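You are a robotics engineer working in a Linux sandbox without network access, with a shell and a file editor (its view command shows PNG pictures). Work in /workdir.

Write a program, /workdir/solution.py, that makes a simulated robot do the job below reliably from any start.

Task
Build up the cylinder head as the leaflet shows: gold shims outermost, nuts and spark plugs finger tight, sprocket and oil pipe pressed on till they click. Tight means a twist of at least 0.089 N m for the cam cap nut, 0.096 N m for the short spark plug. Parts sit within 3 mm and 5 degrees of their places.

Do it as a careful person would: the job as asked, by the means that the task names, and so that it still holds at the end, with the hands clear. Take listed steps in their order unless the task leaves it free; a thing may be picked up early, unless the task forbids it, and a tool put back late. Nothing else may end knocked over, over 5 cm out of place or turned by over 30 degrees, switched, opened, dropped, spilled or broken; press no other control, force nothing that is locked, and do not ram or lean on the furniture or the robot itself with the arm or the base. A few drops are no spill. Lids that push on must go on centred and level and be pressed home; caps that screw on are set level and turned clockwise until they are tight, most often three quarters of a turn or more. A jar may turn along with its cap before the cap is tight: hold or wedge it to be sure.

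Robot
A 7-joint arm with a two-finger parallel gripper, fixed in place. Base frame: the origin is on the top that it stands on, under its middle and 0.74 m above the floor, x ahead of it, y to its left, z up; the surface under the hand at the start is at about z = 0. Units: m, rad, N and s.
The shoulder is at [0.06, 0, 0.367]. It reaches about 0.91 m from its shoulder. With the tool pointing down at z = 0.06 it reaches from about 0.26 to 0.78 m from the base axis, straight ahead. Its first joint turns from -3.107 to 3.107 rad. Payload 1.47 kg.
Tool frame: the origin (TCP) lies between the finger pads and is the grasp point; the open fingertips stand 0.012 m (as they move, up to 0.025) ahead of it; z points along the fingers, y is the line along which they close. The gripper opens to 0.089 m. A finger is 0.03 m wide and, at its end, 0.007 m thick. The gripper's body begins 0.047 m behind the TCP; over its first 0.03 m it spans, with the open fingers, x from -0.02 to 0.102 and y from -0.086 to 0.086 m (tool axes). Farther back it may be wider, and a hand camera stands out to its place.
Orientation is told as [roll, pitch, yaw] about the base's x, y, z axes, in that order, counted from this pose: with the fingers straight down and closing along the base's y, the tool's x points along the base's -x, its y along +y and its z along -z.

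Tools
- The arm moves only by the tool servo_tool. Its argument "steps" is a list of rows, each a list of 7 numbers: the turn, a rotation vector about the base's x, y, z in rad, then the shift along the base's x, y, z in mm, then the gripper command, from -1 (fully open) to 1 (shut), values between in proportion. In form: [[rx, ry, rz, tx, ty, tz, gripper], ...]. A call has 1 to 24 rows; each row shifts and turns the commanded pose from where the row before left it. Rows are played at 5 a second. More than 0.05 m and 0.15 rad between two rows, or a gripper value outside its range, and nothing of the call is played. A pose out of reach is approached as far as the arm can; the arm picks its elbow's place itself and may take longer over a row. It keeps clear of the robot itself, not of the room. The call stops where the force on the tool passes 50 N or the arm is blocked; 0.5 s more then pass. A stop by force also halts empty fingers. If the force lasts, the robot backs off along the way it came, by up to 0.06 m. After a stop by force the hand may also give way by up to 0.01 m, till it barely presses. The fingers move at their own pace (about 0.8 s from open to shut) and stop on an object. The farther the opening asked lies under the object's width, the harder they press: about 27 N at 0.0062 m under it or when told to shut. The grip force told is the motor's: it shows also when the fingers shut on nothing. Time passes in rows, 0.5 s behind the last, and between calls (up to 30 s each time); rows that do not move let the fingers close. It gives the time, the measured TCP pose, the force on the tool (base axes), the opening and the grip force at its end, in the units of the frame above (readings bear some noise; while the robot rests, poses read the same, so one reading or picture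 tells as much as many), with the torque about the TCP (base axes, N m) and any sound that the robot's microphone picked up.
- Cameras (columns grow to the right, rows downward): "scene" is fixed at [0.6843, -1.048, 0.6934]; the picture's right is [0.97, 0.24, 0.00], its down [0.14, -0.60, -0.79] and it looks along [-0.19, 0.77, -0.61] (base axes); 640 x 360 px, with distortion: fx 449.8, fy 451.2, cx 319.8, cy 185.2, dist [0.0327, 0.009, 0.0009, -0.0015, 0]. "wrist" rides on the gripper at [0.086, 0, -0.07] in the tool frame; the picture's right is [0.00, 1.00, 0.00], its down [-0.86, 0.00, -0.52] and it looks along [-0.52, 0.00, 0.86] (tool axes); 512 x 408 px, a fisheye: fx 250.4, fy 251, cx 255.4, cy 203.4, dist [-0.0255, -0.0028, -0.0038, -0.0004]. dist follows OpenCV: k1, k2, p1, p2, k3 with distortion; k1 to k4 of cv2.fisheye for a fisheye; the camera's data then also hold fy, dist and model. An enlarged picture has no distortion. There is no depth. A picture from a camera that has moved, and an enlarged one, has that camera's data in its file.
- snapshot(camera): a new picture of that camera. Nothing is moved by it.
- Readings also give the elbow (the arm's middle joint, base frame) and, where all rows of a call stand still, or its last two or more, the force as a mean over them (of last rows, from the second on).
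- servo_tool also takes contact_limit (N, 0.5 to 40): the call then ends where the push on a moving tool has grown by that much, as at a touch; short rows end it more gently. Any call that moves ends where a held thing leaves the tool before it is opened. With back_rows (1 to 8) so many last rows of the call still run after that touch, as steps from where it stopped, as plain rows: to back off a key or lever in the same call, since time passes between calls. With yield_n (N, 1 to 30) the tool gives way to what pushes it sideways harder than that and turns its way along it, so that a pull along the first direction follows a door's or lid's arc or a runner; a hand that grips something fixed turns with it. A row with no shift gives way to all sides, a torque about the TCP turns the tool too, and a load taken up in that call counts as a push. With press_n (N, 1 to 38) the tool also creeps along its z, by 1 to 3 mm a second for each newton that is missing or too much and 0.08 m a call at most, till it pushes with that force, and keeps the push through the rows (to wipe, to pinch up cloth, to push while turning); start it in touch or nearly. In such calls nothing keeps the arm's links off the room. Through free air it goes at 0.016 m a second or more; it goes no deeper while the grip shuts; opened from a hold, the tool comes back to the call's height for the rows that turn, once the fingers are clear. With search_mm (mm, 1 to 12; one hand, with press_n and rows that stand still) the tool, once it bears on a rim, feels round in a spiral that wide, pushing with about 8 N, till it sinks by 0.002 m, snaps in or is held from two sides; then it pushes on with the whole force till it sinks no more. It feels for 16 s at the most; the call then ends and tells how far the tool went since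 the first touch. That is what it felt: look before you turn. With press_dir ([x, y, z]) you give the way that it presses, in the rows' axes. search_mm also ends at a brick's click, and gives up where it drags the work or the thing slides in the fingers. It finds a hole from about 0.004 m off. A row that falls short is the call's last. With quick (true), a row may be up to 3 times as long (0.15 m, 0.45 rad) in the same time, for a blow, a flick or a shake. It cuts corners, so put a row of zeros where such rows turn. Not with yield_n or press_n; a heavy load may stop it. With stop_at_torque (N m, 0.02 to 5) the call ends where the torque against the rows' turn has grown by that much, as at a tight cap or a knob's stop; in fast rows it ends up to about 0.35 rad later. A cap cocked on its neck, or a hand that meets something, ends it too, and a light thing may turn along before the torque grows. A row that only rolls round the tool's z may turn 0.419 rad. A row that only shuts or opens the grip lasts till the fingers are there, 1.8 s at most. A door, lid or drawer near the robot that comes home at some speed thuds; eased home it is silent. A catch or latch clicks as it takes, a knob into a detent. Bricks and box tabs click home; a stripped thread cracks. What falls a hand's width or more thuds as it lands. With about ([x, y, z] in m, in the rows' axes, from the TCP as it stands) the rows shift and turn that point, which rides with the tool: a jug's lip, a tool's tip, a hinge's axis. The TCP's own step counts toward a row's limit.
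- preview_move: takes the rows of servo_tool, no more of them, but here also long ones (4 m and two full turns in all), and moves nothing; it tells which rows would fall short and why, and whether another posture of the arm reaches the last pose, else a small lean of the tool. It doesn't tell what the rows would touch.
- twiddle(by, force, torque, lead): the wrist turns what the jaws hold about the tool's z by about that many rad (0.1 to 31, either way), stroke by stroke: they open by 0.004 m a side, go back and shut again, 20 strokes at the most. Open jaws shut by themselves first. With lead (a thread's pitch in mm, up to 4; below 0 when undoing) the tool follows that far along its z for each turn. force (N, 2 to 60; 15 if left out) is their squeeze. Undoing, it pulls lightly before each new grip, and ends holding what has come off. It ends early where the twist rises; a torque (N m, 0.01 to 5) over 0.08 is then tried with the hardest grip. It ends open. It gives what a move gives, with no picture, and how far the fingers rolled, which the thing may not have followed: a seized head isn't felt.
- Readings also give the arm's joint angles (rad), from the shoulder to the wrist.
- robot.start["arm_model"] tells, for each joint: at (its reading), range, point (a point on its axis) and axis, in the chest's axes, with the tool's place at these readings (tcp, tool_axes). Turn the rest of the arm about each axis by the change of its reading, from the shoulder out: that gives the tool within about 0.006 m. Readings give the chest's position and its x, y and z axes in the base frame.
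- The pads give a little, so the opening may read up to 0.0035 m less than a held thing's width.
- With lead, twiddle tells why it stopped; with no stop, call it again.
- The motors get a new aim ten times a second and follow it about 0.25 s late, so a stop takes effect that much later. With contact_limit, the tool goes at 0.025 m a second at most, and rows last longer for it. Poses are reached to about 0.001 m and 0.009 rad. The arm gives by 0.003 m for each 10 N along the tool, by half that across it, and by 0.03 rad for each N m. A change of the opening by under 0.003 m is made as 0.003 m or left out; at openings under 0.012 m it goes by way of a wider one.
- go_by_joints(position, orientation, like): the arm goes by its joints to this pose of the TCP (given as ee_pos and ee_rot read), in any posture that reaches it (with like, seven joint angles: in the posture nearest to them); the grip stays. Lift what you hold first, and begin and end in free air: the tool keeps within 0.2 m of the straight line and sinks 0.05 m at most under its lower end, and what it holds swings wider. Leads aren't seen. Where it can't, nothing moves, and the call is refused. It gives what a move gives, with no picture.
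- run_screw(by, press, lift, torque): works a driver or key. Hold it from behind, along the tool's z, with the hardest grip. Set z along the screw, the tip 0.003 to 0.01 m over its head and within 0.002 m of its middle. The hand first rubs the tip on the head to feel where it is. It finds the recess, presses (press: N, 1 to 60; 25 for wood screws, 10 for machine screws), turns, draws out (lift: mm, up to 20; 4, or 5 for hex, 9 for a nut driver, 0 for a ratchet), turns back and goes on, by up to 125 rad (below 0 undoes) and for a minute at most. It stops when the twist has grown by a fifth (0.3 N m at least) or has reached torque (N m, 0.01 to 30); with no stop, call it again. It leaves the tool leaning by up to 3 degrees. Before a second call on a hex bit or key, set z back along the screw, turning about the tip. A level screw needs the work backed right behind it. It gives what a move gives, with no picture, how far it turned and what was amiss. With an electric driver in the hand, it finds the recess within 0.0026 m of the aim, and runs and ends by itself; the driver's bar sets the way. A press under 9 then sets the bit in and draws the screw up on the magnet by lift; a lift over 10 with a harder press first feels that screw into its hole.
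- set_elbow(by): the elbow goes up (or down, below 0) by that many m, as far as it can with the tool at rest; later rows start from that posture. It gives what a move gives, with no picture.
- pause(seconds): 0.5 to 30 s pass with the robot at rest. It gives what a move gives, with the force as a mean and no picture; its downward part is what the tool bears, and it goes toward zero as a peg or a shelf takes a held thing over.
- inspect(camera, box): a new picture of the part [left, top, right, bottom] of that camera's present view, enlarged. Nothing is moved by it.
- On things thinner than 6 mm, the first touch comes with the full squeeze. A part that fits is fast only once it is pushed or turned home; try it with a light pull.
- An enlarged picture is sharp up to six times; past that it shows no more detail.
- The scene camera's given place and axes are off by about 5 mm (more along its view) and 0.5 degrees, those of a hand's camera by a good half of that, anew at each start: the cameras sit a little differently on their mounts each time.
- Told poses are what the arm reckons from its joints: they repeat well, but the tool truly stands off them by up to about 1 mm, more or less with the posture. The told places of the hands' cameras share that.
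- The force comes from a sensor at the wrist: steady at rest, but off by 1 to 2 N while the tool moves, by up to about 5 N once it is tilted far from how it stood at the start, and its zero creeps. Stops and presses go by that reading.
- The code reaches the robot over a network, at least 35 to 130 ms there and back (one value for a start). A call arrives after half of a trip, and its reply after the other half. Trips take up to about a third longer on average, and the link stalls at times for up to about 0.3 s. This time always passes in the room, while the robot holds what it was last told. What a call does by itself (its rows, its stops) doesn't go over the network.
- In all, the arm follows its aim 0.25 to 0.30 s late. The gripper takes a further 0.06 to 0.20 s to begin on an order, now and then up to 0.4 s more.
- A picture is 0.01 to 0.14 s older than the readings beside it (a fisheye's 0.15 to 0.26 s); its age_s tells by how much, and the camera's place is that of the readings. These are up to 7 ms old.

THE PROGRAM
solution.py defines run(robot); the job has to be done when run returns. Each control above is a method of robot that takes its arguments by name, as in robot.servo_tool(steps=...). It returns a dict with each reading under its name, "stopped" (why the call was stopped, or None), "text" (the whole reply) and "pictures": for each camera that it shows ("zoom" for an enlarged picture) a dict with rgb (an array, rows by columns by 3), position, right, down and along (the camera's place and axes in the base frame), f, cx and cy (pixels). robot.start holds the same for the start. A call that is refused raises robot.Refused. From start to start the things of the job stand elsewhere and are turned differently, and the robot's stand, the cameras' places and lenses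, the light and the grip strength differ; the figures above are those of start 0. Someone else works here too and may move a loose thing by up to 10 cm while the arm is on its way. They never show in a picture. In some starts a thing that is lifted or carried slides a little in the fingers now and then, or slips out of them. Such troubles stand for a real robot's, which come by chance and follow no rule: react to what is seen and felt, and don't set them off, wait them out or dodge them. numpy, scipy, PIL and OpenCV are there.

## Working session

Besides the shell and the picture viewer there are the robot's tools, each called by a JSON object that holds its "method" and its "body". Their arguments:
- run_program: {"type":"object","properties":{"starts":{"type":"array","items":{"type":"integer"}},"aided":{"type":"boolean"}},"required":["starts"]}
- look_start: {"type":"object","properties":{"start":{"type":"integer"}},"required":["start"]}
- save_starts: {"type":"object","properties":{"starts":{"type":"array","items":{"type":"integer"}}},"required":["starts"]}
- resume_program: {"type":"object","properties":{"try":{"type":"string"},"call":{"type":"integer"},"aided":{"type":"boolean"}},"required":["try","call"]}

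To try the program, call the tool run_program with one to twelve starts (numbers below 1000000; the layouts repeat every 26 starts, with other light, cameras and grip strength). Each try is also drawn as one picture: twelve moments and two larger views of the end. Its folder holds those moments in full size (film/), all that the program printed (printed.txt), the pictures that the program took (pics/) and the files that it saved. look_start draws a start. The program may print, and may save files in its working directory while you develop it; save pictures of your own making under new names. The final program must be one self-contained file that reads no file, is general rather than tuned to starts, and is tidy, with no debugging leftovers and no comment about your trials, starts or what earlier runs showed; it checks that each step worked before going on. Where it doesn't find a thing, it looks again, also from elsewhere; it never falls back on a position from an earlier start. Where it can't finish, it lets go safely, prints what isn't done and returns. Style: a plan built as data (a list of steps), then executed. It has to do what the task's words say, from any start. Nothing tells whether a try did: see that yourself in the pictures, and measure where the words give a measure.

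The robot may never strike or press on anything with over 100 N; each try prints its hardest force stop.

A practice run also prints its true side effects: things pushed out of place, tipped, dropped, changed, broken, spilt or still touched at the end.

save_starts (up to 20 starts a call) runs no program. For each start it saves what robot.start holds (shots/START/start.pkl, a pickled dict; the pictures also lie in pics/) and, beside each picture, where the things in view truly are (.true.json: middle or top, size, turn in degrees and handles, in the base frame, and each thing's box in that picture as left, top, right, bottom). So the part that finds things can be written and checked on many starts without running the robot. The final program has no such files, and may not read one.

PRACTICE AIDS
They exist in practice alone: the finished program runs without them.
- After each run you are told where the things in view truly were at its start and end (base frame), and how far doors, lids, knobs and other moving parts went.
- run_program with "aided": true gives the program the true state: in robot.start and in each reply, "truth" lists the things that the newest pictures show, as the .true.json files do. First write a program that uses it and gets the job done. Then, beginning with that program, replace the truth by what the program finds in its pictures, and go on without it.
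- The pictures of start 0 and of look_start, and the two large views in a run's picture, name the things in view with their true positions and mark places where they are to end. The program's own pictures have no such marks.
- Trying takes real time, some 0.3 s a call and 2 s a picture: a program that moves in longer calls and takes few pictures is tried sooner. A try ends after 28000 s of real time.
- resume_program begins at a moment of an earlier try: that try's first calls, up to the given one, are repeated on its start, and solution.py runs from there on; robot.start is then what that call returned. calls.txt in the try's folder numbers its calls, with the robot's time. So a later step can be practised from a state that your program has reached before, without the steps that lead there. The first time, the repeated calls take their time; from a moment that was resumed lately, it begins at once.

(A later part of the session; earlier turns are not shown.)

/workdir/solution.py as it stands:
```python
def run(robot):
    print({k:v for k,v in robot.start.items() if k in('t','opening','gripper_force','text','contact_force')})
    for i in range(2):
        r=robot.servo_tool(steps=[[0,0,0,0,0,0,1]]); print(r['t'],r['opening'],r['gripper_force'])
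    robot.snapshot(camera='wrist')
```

```bash
cd /workdir; ls; cat build.sh; wc -l src/*
```

```text
__pycache__
build.sh
dev
mont.py
pics
runs
shots
solution.py
src
start0
tab.py
v
#!/bin/sh
# build.sh            -> the final program;  build.sh a.py b.py -> library + those files (development)
if [ $# -eq 0 ]; then cat src/*.py > solution.py; else cat src/*.py "$@" > solution.py; fi
python3 -m py_compile solution.py && wc -l solution.py
   213 src/10_geometry.py
    65 src/20_models.py
   148 src/25_kinds.py
   237 src/30_vision.py
   261 src/40_hand.py
   110 src/45_find.py
   102 src/47_parts.py
   185 src/50_bench.py
   239 src/55_scout.py
   268 src/60_grasp.py
   292 src/70_fitter.py
  2120 total
```

```bash
cd /workdir; cat src/70_fitter.py
```

```text
# ---------------------------------------------------------------- taking, fitting and fastening

TRIES = 20
NUDGES = (0, 0, 0), (0, 1.3, 0), (0, -1.3, 0), (1.3, 0, 0), (-1.3, 0, 0)    # how far beside the way in one try after another aims
SINK = 0.8      # how much deeper than the pinch the hand is sent, as it ends a little short
LEAD, TIGHT = 1.25, 0.13    # the threads' pitch in mm, and the twist to end at in N m


class Fitter:
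    def __init__(self, robot):
        self.hand = Hand(robot)
        self.bench = Bench(self.hand)
        self.scout, self.planner = Scout(self.bench), Planner(self.bench)
        self.troubles = (Setback, robot.Refused)
        self.move = None

    def is_done(self, step):
        return (step.part is not None and step.has_reached(self.bench.head, step.part.pose, HOME)
                and (step.fast or not (step.thread or step.clicks)))

    def persist(self, step, work, is_done):
        """Works till it is done and the hand is empty, and sets things right after each setback. Tells whether it got there."""
        for _ in range(TRIES):
            try:
                self.recover(step)
                if not is_done(step):
                    work(step)
            except self.troubles as trouble:
                print(f"{step}: {trouble}")
                self.planner.shunned += [self.move.pick.tool, self.move.put.tool] if self.move else []
            if is_done(step) and not self.bench.held:
                return True
        return False

    def carry_out(self, step, later_steps):
        for later in later_steps if step.overhangs else ():
            self.persist(later, self.move_aside, lambda later: not self.overhung(later.kind))
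        self.hand.heard_click = False
        if not self.persist(step, self.work_on, self.is_done):
            raise DeadEnd("too many tries came to nothing")

    def overhung(self, kind):
        return [part for part in self.bench.parts
                if part.kind is kind and OVERHANG.distance(apply(inv(self.bench.head), part.centre[None]))[0] < 0]

    def move_aside(self, step):
        part = self.overhung(step.kind)[0]
        if part.looks or self.scout.verify(part):
            self.pick_up(part, self.planner.move_aside(part, step))
            self.set_down(self.move.put, self.move.put.tool @ self.move.in_hand)

    def work_on(self, step):
        """Takes a part once, and brings it as near to the end of the step as that grip allows."""
        part = step.part or self.scout.loose_part(step.kind)
        move = self.planner.move_for(part, step)
        self.pick_up(part, move)
        if not move.to_seat:
            step.part, part.fitted = None, False
            self.set_down(move.put, move.put.tool @ move.in_hand)
            return
        self.insert(step)
        to_screw = step.thread and self.present_hold().axial
        if to_screw:
            self.check_thread(step)
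        step.part, part.fitted = part, True
        if step.clicks and not step.pressed_free:
            step.fast = self.click(step)
        if to_screw:
            step.fast = self.screw(step)
        self.let_go(move.put)
        self.scout.gauge(step)
        if step.pressed_free and step.has_reached(self.bench.head, part.pose, step.play):
            self.press(step)

    def pick_up(self, part, move):
        hand, bench, self.move = self.hand, self.bench, move
        part.troubles += 1
        if move is None:
            part.looks = 0
            raise Setback(f"there is no way to take the {part.kind.name}")
        way, out = move.pick.way, unit(move.pick.way)
        bench.travel(pose(way) @ move.pick.tool, move.pick.opening)
        if not self.scout.track(part) and part.looks < 2 and not part.fitted:
            self.scout.verify(part)
            raise Setback("it is not as it was")
        tool = part.pose @ inv(move.in_hand)
        if distance(tool, move.pick.tool) > 2.5 and not self.planner.room(tool, move.hold, bench.obstacles([part]), way):
            raise Setback("it has shifted")
        hand.line(pose(way) @ tool)
        hand.advance(pose(-SINK * out) @ tool, 10, 5)
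        reached = (hand.tool[:3, 3] - tool[:3, 3]) @ out < 2
        if not (reached and self.grip(part, tool)):
            bench.held = None
            hand.set_opening(move.pick.opening)
            hand.line(pose(way) @ tool)
            part.looks = 0
            if not reached:
                self.scout.search_near(part.centre)
            raise Setback("the fingers did not get it" if reached else "the fingers met something")
        if not part.fitted:
            hand.follow([pose(share * way + lift * EZ) @ hand.aim for share, lift in ((0.2, 2), (1, 2), (1, 10))])
            self.check_held()

    def grip(self, part, tool):
        """Shuts the fingers. They have the part if they stop at its width, or wider on a part that is seen to lie skewed in them."""
        hand, bench, hold = self.hand, self.bench, self.move.hold
        hand.set_opening(0)
        if not -3.5 < hand.opening - hold.width < hold.skew + 2.5:
            return False
        offset = apply(inv(hand.tool), tool[:3, 3])
        bench.held, bench.in_hand = part, shift(offset[0], 0, offset[2]) @ self.move.in_hand
        return self.scout.sight_grip() or hand.opening < hold.width + 2.5

    def present_hold(self):
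        return replace(self.move.hold, tool=inv(self.bench.in_hand))

    def has_lost_hold(self):
        return self.hand.opening < self.move.hold.width - 4.5

    def check_held(self):
        if self.has_lost_hold():
            raise Setback("it slipped out of the fingers")

    def check_slide(self, step):
        """A part that has slid in the fingers must still leave them room at the seat, and a screwed one be held square."""
        bench, move, hold = self.bench, self.move, self.present_hold()
        if distance(bench.in_hand, move.in_hand) > 2.5 or np.linalg.norm(rotvec_between(bench.in_hand, move.in_hand)) > 0.07:
            tool = step.correction(move.put.tool @ bench.in_hand, move.put.tool @ move.in_hand) @ move.put.tool
            if step.thread and not step.stands and not hold.axial or not self.planner.room(tool, hold, bench.obstacles()):
                raise Setback("it has slid in the fingers")

    def set_down(self, stance, goal):
        """Sets the held part down at that pose."""
        hand, bench, part = self.hand, self.bench, self.bench.held
        bench.travel(pose(stance.way) @ goal @ inv(bench.in_hand))
        self.check_held()
        self.scout.sight_slip(hand.picture(apply(hand.tool @ bench.in_hand, part.kind.shape.centre), part.kind.shape.radius + 15))
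        tool = goal @ inv(bench.in_hand)
        hand.line(pose(0.4 * stance.way) @ tool)
        hand.advance(shift(z=-2) @ tool, 3, 4)
        self.let_go(stance)
        part.looks = 0
        if stance is not self.move.pick:
            part.pose = settled(part.kind, part.pose, bench.head)

    def let_go(self, stance):
        hand, bench = self.hand, self.bench
        bench.held.pose = hand.tool @ bench.in_hand
        bench.held = None
        if hand.command > 0.99:
            hand.set_opening(stance.opening)
        hand.line(pose(stance.way) @ hand.aim, rests=1)

    def insert(self, step):
        """Brings the held part in as far as it goes without being screwed or clicked."""
        hand, bench = self.hand, self.bench
        if step.part and step.has_reached(bench.head, step.part.pose, step.engage) and self.push_in(step, bench.head):
            return
        step.part, bench.held.fitted = None, False
        for nudge in NUDGES:
            self.back_out(step)
            T = nearest_to(self.move.put.tool @ bench.in_hand, step.pose_at(bench.head, step.standoff) @ step.kind.symmetries)
            bench.travel(step.correction(self.move.put.tool @ bench.in_hand, T) @ self.move.put.tool)
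            if self.push_in(step, self.line_up(step, step.axes(bench.head) @ nudge * step.guided)):
                return
        raise Setback("it does not go in")

    def line_up(self, step, nudge):
        """Brings the held part square before its seat, just short of touching. Gives the head frame as seen from there."""
        for _ in range(4):
            self.check_held()
            head, T = self.scout.sight_seat(step)
            self.check_slide(step)
            goal = nearest_to(T, pose(nudge) @ step.pose_at(head, step.engage + 3) @ step.kind.symmetries)
            gap, aside = step.gap_of(pose(nudge) @ head, T)
            self.hand.line(step.correction(T, goal) @ self.hand.aim, 15, rests=1)
            if gap < step.engage + 6 and aside < 0.8:
                break
        return head

    def push_in(self, step, head):
        hand, bench, out, free_force = self.hand, self.bench, step.out(head), self.hand.force

        def gap():
            return step.gap_of(head, hand.tool @ bench.in_hand)[0]

        goal = pose(-out * (max(gap() - step.thread, 0) + 2)) @ hand.aim
        for _ in range(4):
            before = gap()
            hand.line(goal, 3 if step.engage > 10 else 1.5, contact_limit=step.push)
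            if gap() < step.thread + step.play or before - gap() < 1:
                break
        if gap() > step.thread + step.play and step.feels:
            hand.follow([], rests=2, press_n=10, search_mm=3, press_dir=(-out).tolist())
            hand.aim = hand.tool
        hand.ease(free_force)
        self.check_held()
        short, aside = step.gap_of(head, hand.tool @ bench.in_hand)
        if short > step.engage + 2 and step.guided:     # it touched early, so it hangs lower in the fingers than it seemed
            bench.in_hand = pose(-min(short - step.engage, 5) * out @ hand.tool[:3, :3]) @ bench.in_hand
        return short < step.thread + step.play and aside < 4.5

    def back_out(self, step):
        gap, aside = step.gap_of(self.bench.head, self.hand.tool @ self.bench.in_hand)
        if -20 < gap < step.standoff and aside < 12:
            self.hand.line(pose(step.out(self.bench.head) * (step.standoff - gap)) @ self.hand.aim, 10)

    def click(self, step):
        """Pushes on, harder each time, till the part is heard to click."""
        hand, out, free_force = self.hand, step.out(self.bench.head), self.hand.force
        stiffness = 1.4 + 1.6 * (out @ hand.tool[:3, 2]) ** 2
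        for force in step.clicks:
            if not hand.heard_click:
                hand.line(pose(-out * (force / stiffness + 3)) @ hand.aim, 1.5, contact_limit=force)
                hand.ease(free_force)
        return hand.heard_click

    def press(self, step):
        hand, stance = self.hand, self.planner.to_press(step.part)
        if stance is None:
            raise Setback("there is no way to press it")
        self.bench.travel(pose(stance.way) @ stance.tool, 0)
        hand.line(shift(z=6) @ stance.tool)
        hand.advance(shift(z=-3) @ stance.tool, 2, 3)
        step.fast = self.click(step)
        hand.line(pose(stance.way) @ stance.tool, rests=1)
        self.scout.gauge(step)

    def check_thread(self, step):
        """A part that sits on its thread can't be slid along it; a nut that can is upside down."""
        hand, bench, part = self.hand, self.bench, self.bench.held
        start, free_force = hand.tool, hand.force
        is_deep = step.gap_of(bench.head, start @ bench.in_hand)[0] < step.thread - 2.5
        hand.line(pose(step.out(bench.head) * (5 if is_deep else -5)) @ hand.aim, 1, rests=1, contact_limit=4.5)
        if distance(hand.tool, start) < 3.5:
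            hand.ease(free_force)
            return
        if part.kind.twin is not None:
            part.pose, bench.in_hand = part.pose @ part.kind.twin, bench.in_hand @ part.kind.twin
        step.part, part.fitted = None, False
        raise Setback("it does not catch the thread")

    def screw(self, step):
        hand = self.hand
        left = step.gap_of(self.bench.head, hand.tool @ self.bench.in_hand)[0] / LEAD * 2 * PI + 12
        while left > 1:
            rolled, tight = hand.twiddle(min(left, 25), TIGHT, LEAD)
            if tight:
                return True
            left -= max(rolled, 5)
        return False

    def recover(self, step):
        """Empties the hand after a try that came to nothing."""
        hand, bench, part = self.hand, self.bench, self.bench.held
        if part is None:
            return
        hand.aim = hand.tool
        if self.has_lost_hold():
            self.let_go(Stance(hand.tool, 20, 0, HOVER * EZ))
            self.scout.trace_dropped(part, step)
        elif part.fitted:
            self.let_go(self.move.pick)
        else:
            self.back_out(step)
            self.scout.find_head_again()
            put = self.planner.put_away(part, self.present_hold(), step)
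            self.set_down(put or self.move.pick, put.tool @ bench.in_hand if put else part.pose)

    def withdraw(self, step):
        """Leaves the hand empty and well above the work."""
        try:
            self.recover(step)
        except self.troubles as trouble:
            print(f"{step}: {trouble}")
        self.hand.line(shift(z=max(0, 260 - self.hand.aim[2, 3])) @ self.hand.aim)


def run(robot):
    plan, fitter = build_plan(), Fitter(robot)
    step = plan[0]
    try:
        fitter.scout.find_head()
        fitter.scout.survey()
        for k, step in enumerate(plan):
            fitter.carry_out(step, plan[k + 1:])
    except (DeadEnd, *fitter.troubles) as trouble:
        print(f"Stopped: {trouble}.")
    fitter.withdraw(step)
    undone = [str(step) for step in plan if not fitter.is_done(step)]
    print("Not done: " + "; ".join(undone) if undone else "The cylinder head is built up.")
```

```bash
cd /workdir; cat src/10_geometry.py src/20_models.py src/25_kinds.py
```

```text
import itertools
import re
from dataclasses import dataclass, replace
from functools import cached_property, lru_cache

import cv2
import numpy as np
from scipy.optimize import least_squares
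from scipy.spatial import ConvexHull, cKDTree
from scipy.spatial.distance import cdist
from scipy.spatial.transform import Rotation

# ---------------------------------------------------------------- geometry (mm, rad; poses are 4 x 4 matrices)

PI = np.pi
EX, EY, EZ = np.eye(3)


def unit(v):
    return v / np.maximum(np.linalg.norm(v, axis=-1, keepdims=True), 1e-9)


def wrap(angle):
    return (angle + PI) % (2 * PI) - PI


def pose(position=(0, 0, 0), rotation=None):
    T = np.eye(4)
    T[:3, 3] = position
    if rotation is not None:
        T[:3, :3] = rotation
    return T


def shift(x=0.0, y=0.0, z=0.0):
    return pose((x, y, z))


def turn(rotvec):
    angle = float(np.sqrt(np.dot(rotvec, rotvec)))
    if angle < 1e-12:
        return np.eye(4)
    x, y, z = np.asarray(rotvec) / angle
    K = np.array([[0, -z, y], [z, 0, -x], [-y, x, 0]])
    return pose(rotation=np.eye(3) + np.sin(angle) * K + (1 - np.cos(angle)) * K @ K)


def rot_x(angle):
    return turn(EX * angle)


def rot_y(angle):
    return turn(EY * angle)


def rot_z(angle):
    return turn(EZ * angle)


def inv(T):
    return np.linalg.inv(T)


def apply(T, points):
    return np.asarray(points) @ T[:3, :3].T + T[:3, 3]


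def turned_about(T, point, rotvec):
    return pose(point) @ turn(rotvec) @ pose(-np.asarray(point)) @ T


def rotvec_between(A, B):
    """The turn, in the outer frame, that takes pose A to pose B."""
    return Rotation.from_matrix(B[:3, :3] @ A[:3, :3].T).as_rotvec()


def align(a, b):
    """The smallest turn that takes direction a to direction b."""
    axis = np.cross(a, b)
    return unit(axis) * np.arctan2(np.linalg.norm(axis), np.dot(a, b))


def distance(A, B):
    return np.linalg.norm(A[:3, 3] - B[:3, 3])


def nearest_to(T, poses):
    """That of the poses which is turned least from T."""
    return poses[np.argmax((poses[:, :3, :3] * T[:3, :3]).sum((1, 2)))]


def levelled(T):
    return shift(*T[:2, 3]) @ rot_z(heading_of(T[:, 0]))


def heading_of(direction):
    return np.arctan2(direction[1], direction[0])


def box(x, y, z):
    return np.array(list(itertools.product(x, y, z)), float)


def grid(x, y, z, spacing):
    a, b = np.meshgrid(np.arange(x[0], x[1], spacing), np.arange(y[0], y[1], spacing))
    return np.stack([a, b, np.full(a.shape, float(z))], -1)


def lathe(profile, sides=24):
    """The corners of a convex body of revolution about z, from its (z, radius) pairs."""
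    a = np.arange(sides) * 2 * PI / sides
    return np.array([(r * np.cos(t), r * np.sin(t), z) for z, r in profile for t in a])


def rod(z0, z1, radius, sides=24):
    return lathe([(z0, radius), (z1, radius)], sides)


def prism(outline, z0, z1):
    return np.array([(x, y, z) for x, y in outline for z in (z0, z1)], float)


def ring(centre, radius, normal=EZ, span=(0, 2 * PI)):
    """A circle drawn on a face, as a chain of points and the face's normal."""
    a = np.linspace(*span, 25)
    side = unit(np.cross(normal, EZ)) if abs(normal[2]) < 0.9 else EX
    return np.asarray(centre) + radius * (np.outer(np.cos(a), side) + np.outer(np.sin(a), np.cross(side, normal))), normal


def frame_mark(x, y, z):
    corners = [(x[0], y[0]), (x[1], y[0]), (x[1], y[1]), (x[0], y[1]), (x[0], y[0])]
    return np.array([(a, b, z) for a, b in corners], float), EZ


class Shape:
    """A union of convex solids, with lines drawn on it and none inside the `cut`; knows which of its edges a camera sees."""

    def __init__(self, solids, marks=(), spacing=1.5, cut=None):
        self.spacing = spacing
        self.hulls = [ConvexHull(points) for points in solids]
        self.planes = [np.unique(hull.equations.round(5), axis=0) for hull in self.hulls]
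        self.corners = np.vstack([hull.points[hull.vertices] for hull in self.hulls])
        self.middles = np.array([hull.points.mean(0) for hull in self.hulls])
        self.radii = np.array([np.linalg.norm(hull.points - m, axis=1).max() for hull, m in zip(self.hulls, self.middles)])
        self.centre = (self.corners.min(0) + self.corners.max(0)) / 2
        self.radius = np.linalg.norm(self.corners - self.centre, axis=1).max()
        self.girth = 7 * self.radius
        self.balance = np.average(self.middles, 0, [hull.volume for hull in self.hulls])
        edges = [(a, b, normal, normal) for chain, normal in marks for a, b in zip(chain, chain[1:])]
        drawn = len(edges)
        for hull in self.hulls:
            for i, (simplex, others) in enumerate(zip(hull.simplices, hull.neighbors)):
                for k, j in enumerate(others):
                    if j > i and hull.equations[i, :3] @ hull.equations[j, :3] < 0.9999:
                        a, b = hull.points[np.delete(simplex, k)]
                        edges.append((a, b, hull.equations[i, :3], hull.equations[j, :3]))
        rows = []
        for index, (a, b, first, second) in enumerate(edges):
            length = np.linalg.norm(b - a)
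            n = max(1, round(length / spacing))
            sharp = index < drawn or first @ second < 0.6
            rows += [np.r_[a + (b - a) * (k + 0.5) / n, (b - a) / length, first, second, sharp, length / n] for k in range(n)]
        rows = np.array(rows)
        point, first, second = rows[:, :3], rows[:, 6:9], rows[:, 9:12]
        keep = np.all([self.distance(point + 0.6 * a - 0.3 * b) > 0 for a, b in ((first, second), (second, first))], axis=0)
        rows = rows[keep & (cut is None or cut.distance(point) > 0)]
        self.points, self.tangents, self.first, self.second = (rows[:, k:k + 3] for k in (0, 3, 6, 9))
        self.sharp, self.lengths = rows[:, 12] > 0, rows[:, 13]

    def distance(self, points):
        """A lower bound of each point's distance from the shape, below 0 inside."""
        return np.min([(points @ p[:, :3].T + p[:, 3]).max(1) for p in self.planes], axis=0)

    def hides(self, points, eye, margin=-0.25):
        hidden = np.zeros(len(points), bool)
        if not len(points):
            return hidden
        middle = points.mean(0)
        aside = np.linalg.norm(np.cross(self.middles - eye, unit(middle - eye)), axis=1)
        for k in np.flatnonzero(aside < self.radii + np.linalg.norm(points - middle, axis=1).max()):
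            p = self.planes[k]
            start = points @ p[:, :3].T + p[:, 3] - margin
            rate = p[:, :3] @ eye + p[:, 3] - margin - start
            t = -start / np.where(np.abs(rate) < 1e-9, 1e-9, rate)
            hidden |= np.where(rate < 0, t, 0).max(1).clip(0) < np.where(rate < 0, 1, t).min(1).clip(None, 1)
        return hidden

    def edges_seen_from(self, eye):
        sight = eye - self.points
        a, b = (sight * self.first).sum(1) > 0, (sight * self.second).sum(1) > 0
        index = np.flatnonzero((a != b) | (self.sharp & a))
        return index[~self.hides(self.points[index], eye)] if len(self.hulls) > 1 else index

    @cached_property
    def core(self):
        """Points spread through the inside."""
        points = np.random.default_rng(0).uniform(self.corners.min(0), self.corners.max(0), (1000, 3))
        depth = -self.distance(points)
        return points[depth > 0.15 * depth.max()][:40]

    @cached_property
    def skin(self):
        """Points spread over the surface."""
        found, spacing = [], 1.5 * self.spacing
        for hull in self.hulls:
            for a, b, c in hull.points[hull.simplices]:
                n = int(max(np.linalg.norm(b - a), np.linalg.norm(c - a), np.linalg.norm(c - b)) / spacing) + 1
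                i, j = np.triu_indices(n + 1)
                found.append(a + np.outer(i / n, b - a) + np.outer(1 - j / n, c - a))
        found = np.vstack(found)
        found = found[np.unique(np.round(found / spacing * 1.2), axis=0, return_index=True)[1]]
        return np.vstack([found[self.distance(found) > -0.5], self.points[self.sharp]])


# ---------------------------------------------------------------- the kit
# Head frame: x along the camshaft toward the chain end, y toward the leaflet, z up from the table.

BOARD_TOP, LOW_DECK, DECK, CAM_AXIS, STUD_TOP = 15.0, 60.0, 77.0, 103.0, 127.0
BORES, SADDLES, STUD_Y, PORT_X, PORT_Y, PLUG_Y = (-78, -22, 22, 78), (-50, 50), 23, 22, 35, -64
ALONG_X = rot_y(PI / 2)

HEAD = Shape(
    [box((-100, 100), (-37, 48), (BOARD_TOP, DECK)), box((-100, 100), (-87, -30), (BOARD_TOP, LOW_DECK))]
    + [box((x - 9, x + 9), (s * 11.15, s * 32), (DECK - 1, CAM_AXIS)) for x in SADDLES for s in (-1, 1)]
    + [box((x - 9, x + 9), (-13, 13), (DECK - 1, CAM_AXIS - 11)) for x in SADDLES]
    + [lathe([(CAM_AXIS - 1, 3.9), (STUD_TOP - 1.2, 3.9), (STUD_TOP, 2.8)], 12) + (x, s * STUD_Y, 0)
       for x in SADDLES for s in (-1, 1)],
    [ring((x, 0, DECK), 14) for x in BORES]
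    + [ring((s * PORT_X, PORT_Y, DECK), r) for s in (-1, 1) for r in (4.22, 7.27)]
    + [ring((x, PLUG_Y, LOW_DECK), r) for x in SADDLES for r in (7.09, 12.26)]
    + [frame_mark((70, 98), (-72, -56), LOW_DECK), frame_mark((-25, 25), (-74, -54), LOW_DECK)], spacing=4)

BOARD_X, BOARD_Y, TABLE_EDGE = (-340, 340), (-126, 174), -172
POSTS = (-305, -258, -211, -164)
OVERHANG = Shape([box((100, 185), (-72, 72), (0, 50))], spacing=50)     # where the sprocket keeps the hand from the board
BOARD = Shape([box(BOARD_X, BOARD_Y, (0, BOARD_TOP))], spacing=3)
MAT = Shape([box((-500, 500), (TABLE_EDGE + 5, 300), (-0.1, 0))], spacing=500)
PEGS = Shape([rod(BOARD_TOP, 22, 3.6, 8) + (x, 34, 0) for x in POSTS])
FIXTURES = Shape(
    [rod(BOARD_TOP, 23, 7.5, 12) + (x, -26, 0) for x in POSTS]
    + [box((s * 100, s * 112), (-60, 22), (BOARD_TOP, 23)) for s in (-1, 1)]
    + [box((-70, 70), y, (BOARD_TOP, 23)) for y in ((-99, -87), (48, 60))]
    + [box((x - 16, x + 16), (-100, -69), (BOARD_TOP, 31)) for x in (210, 280)]
    + [box((x - 7, x + 7), (114, 150), (BOARD_TOP, 72)) for x in SADDLES]
    + [box((x - 12, x + 12), (85.5, 109.5), (BOARD_TOP, 28.5)) for x in (228, 272)]
    + [box((214, 236), (-8, 16), (BOARD_TOP, 27)), box((220, 230), (-19, 27), (BOARD_TOP, 27))]
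    + [box((280, 300), (-22, 30), (BOARD_TOP, 31)), box((287, 293), (-28, 36), (BOARD_TOP, 31))], spacing=3)
NAME_PLATE = Shape([box((-85, 85), (-122, -104), (BOARD_TOP - 0.2, BOARD_TOP + 0.1))])

# Leaflet frame: x along its foot, y toward its back.
LEAFLET_LEAN = rot_x(np.radians(62))
LEAFLET = Shape([apply(LEAFLET_LEAN, box((-210, 210), (0, 300), (-1, 1)))], spacing=6)

TAPPET = Shape([lathe([(0, 12.1), (1.5, 13.5), (24, 13.5)])], [ring((0, 0, 24), 12.15)])
SHIM = Shape([lathe([(0, 10.4), (0.6, 11), (3.4, 11), (4, 10.4)])])
NUT = Shape([rod(0, 13, 7.5, 6)], [ring((0, 0, 13), 4.3), ring((0, 0, 0), 4.3, -EZ)], spacing=1)
CAP = Shape(
    [prism([(sx * x, sy * y) for x, y in ((32, 4), (28, 9)) for sx in (-1, 1) for sy in (-1, 1)], 0, 16),
     np.vstack([box((-15.5, 15.5), (-9, 9), (15.4,)), box((-9.1, 9.1), (-9, 9), (19,))])],
    [ring((s * STUD_Y, 0, z), 4.55, n) for s in (-1, 1) for z, n in ((16, EZ), (0, -EZ))]
    + [ring((0, s * 9, 0), 11.2, s * EY, (0, PI)) for s in (-1, 1)]
    + [(box((s * 11.2,), (-9, 9), (0,)), -EZ) for s in (-1, 1)], cut=Shape([box((-11, 11), (-10, 10), (-1, 1))]))
PLUG = Shape([lathe([(0, 5.8), (1, 6.8), (13, 6.8)]), rod(12, 21, 10), rod(20, 31, 12, 6),
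              lathe([(30, 6.1), (48, 6.1), (63.3, 5)]), rod(62.5, 72.5, 2.8, 12)])
SPACER = Shape([lathe([(-5, 13.3), (-4.3, 14), (4.3, 14), (5, 13.3)])], [ring((0, 0, s * 5), 7.6, s * EZ) for s in (-1, 1)])
SPROCKET = Shape([lathe([(-7, 12.3), (-6.3, 13), (6.3, 13), (7, 12.3)]), rod(-2.2, 2.2, 27.3)],
                 [ring((0, 0, s * z), r, s * EZ) for s in (-1, 1) for z, r in ((7, 8.1), (6.2, 13.1))], cut=Shape([rod(-3, 3, 30)]))
PIPE = Shape(
    [rod(0, 38, 3.5, 12) + (s * PORT_X, 0, 0) for s in (-1, 1)]
    + [lathe([(8, 6.4), (13.5, 6.4), (14.5, 5.4)], 16) + (s * PORT_X, 0, 0) for s in (-1, 1)]
    + [apply(shift(z=47) @ ALONG_X, points)
       for points in (rod(-14, 14, 3.5, 12), lathe([(-9, 5.4), (-8.2, 6.2), (8.2, 6.2), (9, 5.4)]))])
CAMSHAFT = Shape(
    [rod(-96, 101, 8.6), rod(100, 104, 12.8), lathe([(103, 6.9), (130, 6.9), (134, 4.5)])]
    + [rod(x - 9, x + 9, 10.9) for x in SADDLES] + [rod(s * 37, s * 40, 13.8) for s in (-1, 1)]
    + [np.vstack([rod(x - 6, x + 6, 12.4), rod(x - 6, x + 6, 5.2) + (-8.8, s * 8.8, 0)]) for x, s in zip(BORES, (1, -1, 1, -1))],
    spacing=2.5)



@dataclass(eq=False)
class Kind:
    name: str
    shape: Shape
    count: int
    pinches: tuple          # where the pads may bear: (point between them, closing direction, width, dislike)
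    spins: int = 1          # in how many rolls about its z it is gripped alike
    rests: tuple = ()       # how it may lie: (attitude with the long side along x, headings to try)
    props: tuple = ()       # the same, for when it is propped on something
    tint: tuple = None      # weights of log red, green and blue that come to over 1 on it
    flip: np.ndarray = None  # turns it end for end, where both ends are alike
    twin: np.ndarray = None  # turns it end for end, where the ends only look alike
    hollow: bool = False    # open at the top end only, which tells it from its twin
    bites: tuple = (4, 7)   # how far the fingertips pass the point between the pads
    sway: float = 0.0       # how far it may roll on a round pinch as the pads close
    homes: tuple = ()       # the poses, in the head frame, at which the kit's holders keep it

    @cached_property
    def symmetries(self):
        ends = [np.eye(4)] + [self.flip] * (self.flip is not None)
        return np.array([end @ roll for end in ends for roll in rolls(self.spins)])

    @cached_property
    def ups(self):
        """The directions in the part that point up when it lies at rest."""
        found = [attitude[2, :3] @ S[:3, :3] for attitude, _ in self.rests for S in self.symmetries] + [-EZ] * (self.twin is not None)
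        return np.unique(np.round(found, 3) + 0.0, axis=0)


def headings(span, step):
    return np.radians(np.arange(0, span, step))


def rolls(count):
    return np.array([rot_z(a) for a in headings(360, 360 / count)])


def end_for_end(length):
    return shift(z=length) @ rot_x(PI)


def propped(rests, slopes):
    return tuple((rot_y(slope) @ attitude, angles) for attitude, angles in rests for slope in slopes)


ROUND = 24
UPRIGHT, INVERTED, ON_SIDE, ON_FLAT = np.eye(4), rot_x(PI), rot_x(PI / 2), ALONG_X @ rot_z(PI / 6)
GOLD, BLUE = (0.7, 0.7, -1.4), (-2, 0, 2)
PLUG_RESTS = ((ON_FLAT, headings(360, 10)),)
CAP_RESTS = (UPRIGHT, headings(180, 10)), (INVERTED, headings(180, 10)), (ON_SIDE, headings(360, 10))
KINDS = {kind.name: kind for kind in (
    Kind("plug", PLUG, 2, [((0, 0, 42), EY, 12, 0), ((0, 0, 49), EY, 12, 0), ((0, 0, 58), EY, 10.6, 0.4), ((0, 0, 7), EY, 13.6, 1),
                           ((0, 0, 25), EY, 23, 1), ((0, 0, 36), EZ, 74, 1.2)], ROUND,
         PLUG_RESTS, propped(PLUG_RESTS, (-0.3, -0.15, 0.15, 0.3))),
    Kind("tappet", TAPPET, 4, [((0, 0, 20), EY, 27, 0), ((0, 0, 10), EY, 27, 0.1), ((0, 0, 12), EZ, 24, 0.5)], ROUND,
         ((UPRIGHT, [0]), (ON_FLAT, headings(180, 15))), twin=end_for_end(24), hollow=True),
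    Kind("nut", NUT, 4, [((0, 0, z), *across) for z in (10, 3) for across in ((EY, 13, 0), (EX, 15, 0.6))], 6,
         ((UPRIGHT, headings(60, 20)), (ON_FLAT, headings(180, 20))), tint=GOLD, twin=end_for_end(13)),
    Kind("cap", CAP, 2, [((0, 0, 10), EX, 64, 0), ((0, 0, 11), EY, 18, 0.2)]
         + [((22, 0, 9), s * axis, width, 0.6) for s in (-1, 1) for axis, width in ((EY, 18), (EZ, 16))], 2,
         CAP_RESTS, propped(CAP_RESTS, (-0.33, 0.33))),
    *(Kind(name, SHIM, 2, [((0, 0, 2), EY, 22, 0)], ROUND, ((UPRIGHT, [0]),), ((rot_y(0.45), headings(360, 20)),), tint,
           end_for_end(4), bites=(2.6, 1.4), homes=tuple(shift(x, -26.4, 23) for x in POSTS))
      for name, tint in (("gold shim", GOLD), ("blue shim", BLUE))),
    Kind("camshaft", CAMSHAFT, 1, [((0, 0, 0), s * EY, 17.4, 0) for s in (-1, 1)], homes=(shift(0, 131.6, 75) @ ALONG_X,)),
    Kind("spacer", SPACER, 1, [((0, 0, 0), EY, 28, 0), ((0, 0, 2), EY, 28, 0.5)], ROUND, ((UPRIGHT, [0]), (ALONG_X, headings(180, 15))),
         flip=INVERTED, homes=(shift(225.2, 3.6, 35) @ ALONG_X,)),
    Kind("sprocket", SPROCKET, 1, [((0, 0, 0), EY, 55, 0)], ROUND, ((UPRIGHT, [0]),),
         flip=INVERTED, homes=(shift(290.2, 3.6, 48) @ ALONG_X,)),
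    Kind("oil pipe", PIPE, 1, [((0, 0, 47), EY, 12.6, 0), ((0, 0, 30), EX, 51, 1)], 2, ((ON_SIDE, headings(360, 10)),),
         sway=0.06, homes=(shift(250, 97.5, 20.6),)))}
SHIMS = KINDS["gold shim"], KINDS["blue shim"]


@dataclass(eq=False)
class Step:
    """One part and its place on the head."""
    kind: Kind
    seat: np.ndarray        # the part's pose when home, in the head frame
    engage: float           # how far short of the seat it can first touch
    push: float             # the force at which a push toward the seat ends, N
    play: float = 2.2       # how far short of the seat it may be let go
    thread: float = 0.0     # the last mm of the way that are screwed
    clicks: tuple = ()      # the forces with which it is pressed, one after another, till it clicks
    pressed_free: bool = False  # pressed with shut fingertips, as it would slide in the grip
    feels: bool = False     # held firmly enough to feel round for its hole
    overhangs: bool = False  # loose parts are moved out from under it first
    way_out: tuple = (0, 0, 1)
    part: "Part" = None     # the part that is on the seat or on its way in
    fast: bool = False      # screwed tight or clicked

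    def __str__(self):
        return f"{self.kind.name} at ({self.seat[0, 3]:.0f}, {self.seat[1, 3]:.0f})"

    @property
    def stands(self):
        """Whether the part stays in its hole when it is let go before it is fast."""
        return self.engage - self.thread > 4

    @property
    def guided(self):
        """Whether a hole or a pin leads the part to its seat."""
        return self.engage > 3

    @property
    def standoff(self):
        return self.engage + 14

    def out(self, head):
        return head[:3, :3] @ self.way_out

    def axes(self, head):
        """Two directions across the way in, and the way out."""
        return head[:3, :3] @ turn(align(EZ, self.way_out))[:3, :3]

    def pose_at(self, head, gap):
        return pose(self.out(head) * gap) @ head @ self.seat

    def correction(self, T, goal):
        """The move that takes the part from pose T to the goal; a round or threaded part keeps its roll."""
        spin = align(T[:3, 2], goal[:3, 2]) if self.thread or self.kind.spins == ROUND else rotvec_between(T, goal)
        return pose(goal[:3, 3] - T[:3, 3]) @ turned_about(np.eye(4), T[:3, 3], spin)

    def gap_of(self, head, T):
        """How far a part at that pose is short of the seat, and how far beside the way in."""
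        offset = apply(T, self.kind.shape.centre) - apply(head @ self.seat, self.kind.shape.centre)
        return offset @ self.out(head), np.linalg.norm(np.cross(offset, self.out(head)))

    def has_reached(self, head, T, gap):
        short, aside = self.gap_of(head, T)
        return short < gap and aside < 2.5


def build_plan():
    """The leaflet's steps, in its order."""
    return [
        *(Step(KINDS["tappet"], shift(x, 0, 63), engage=14, push=7, play=2.5, feels=True) for x in BORES),
        *(Step(KINDS["gold shim" if abs(x) == max(BORES) else "blue shim"], shift(x, 0, 86), engage=1.5, push=3, play=4) for x in BORES),
        Step(KINDS["camshaft"], shift(z=CAM_AXIS) @ ALONG_X, engage=11, push=10, overhangs=True),
        *(Step(KINDS["cap"], shift(x, 0, CAM_AXIS) @ rot_z(PI / 2), engage=24, push=8) for x in SADDLES),
        *(Step(KINDS["nut"], shift(x, s * STUD_Y, 119), engage=8, push=3, thread=7) for x in SADDLES for s in (-1, 1)),
        Step(KINDS["spacer"], shift(108.5, 0, CAM_AXIS) @ ALONG_X, engage=30, push=5, feels=True, way_out=(1, 0, 0)),
        Step(KINDS["sprocket"], shift(121.5, 0, CAM_AXIS) @ ALONG_X, engage=19, push=8, play=3.5, clicks=(12, 20, 26), feels=True,
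             way_out=(1, 0, 0)),
        Step(KINDS["oil pipe"], shift(0, PORT_Y, 69.5), engage=7.5, push=4, play=3.5, clicks=(24, 35), pressed_free=True),
        *(Step(KINDS["plug"], shift(x, PLUG_Y, 48.7), engage=11.3, push=4, play=4.2, thread=5) for x in SADDLES)]
```

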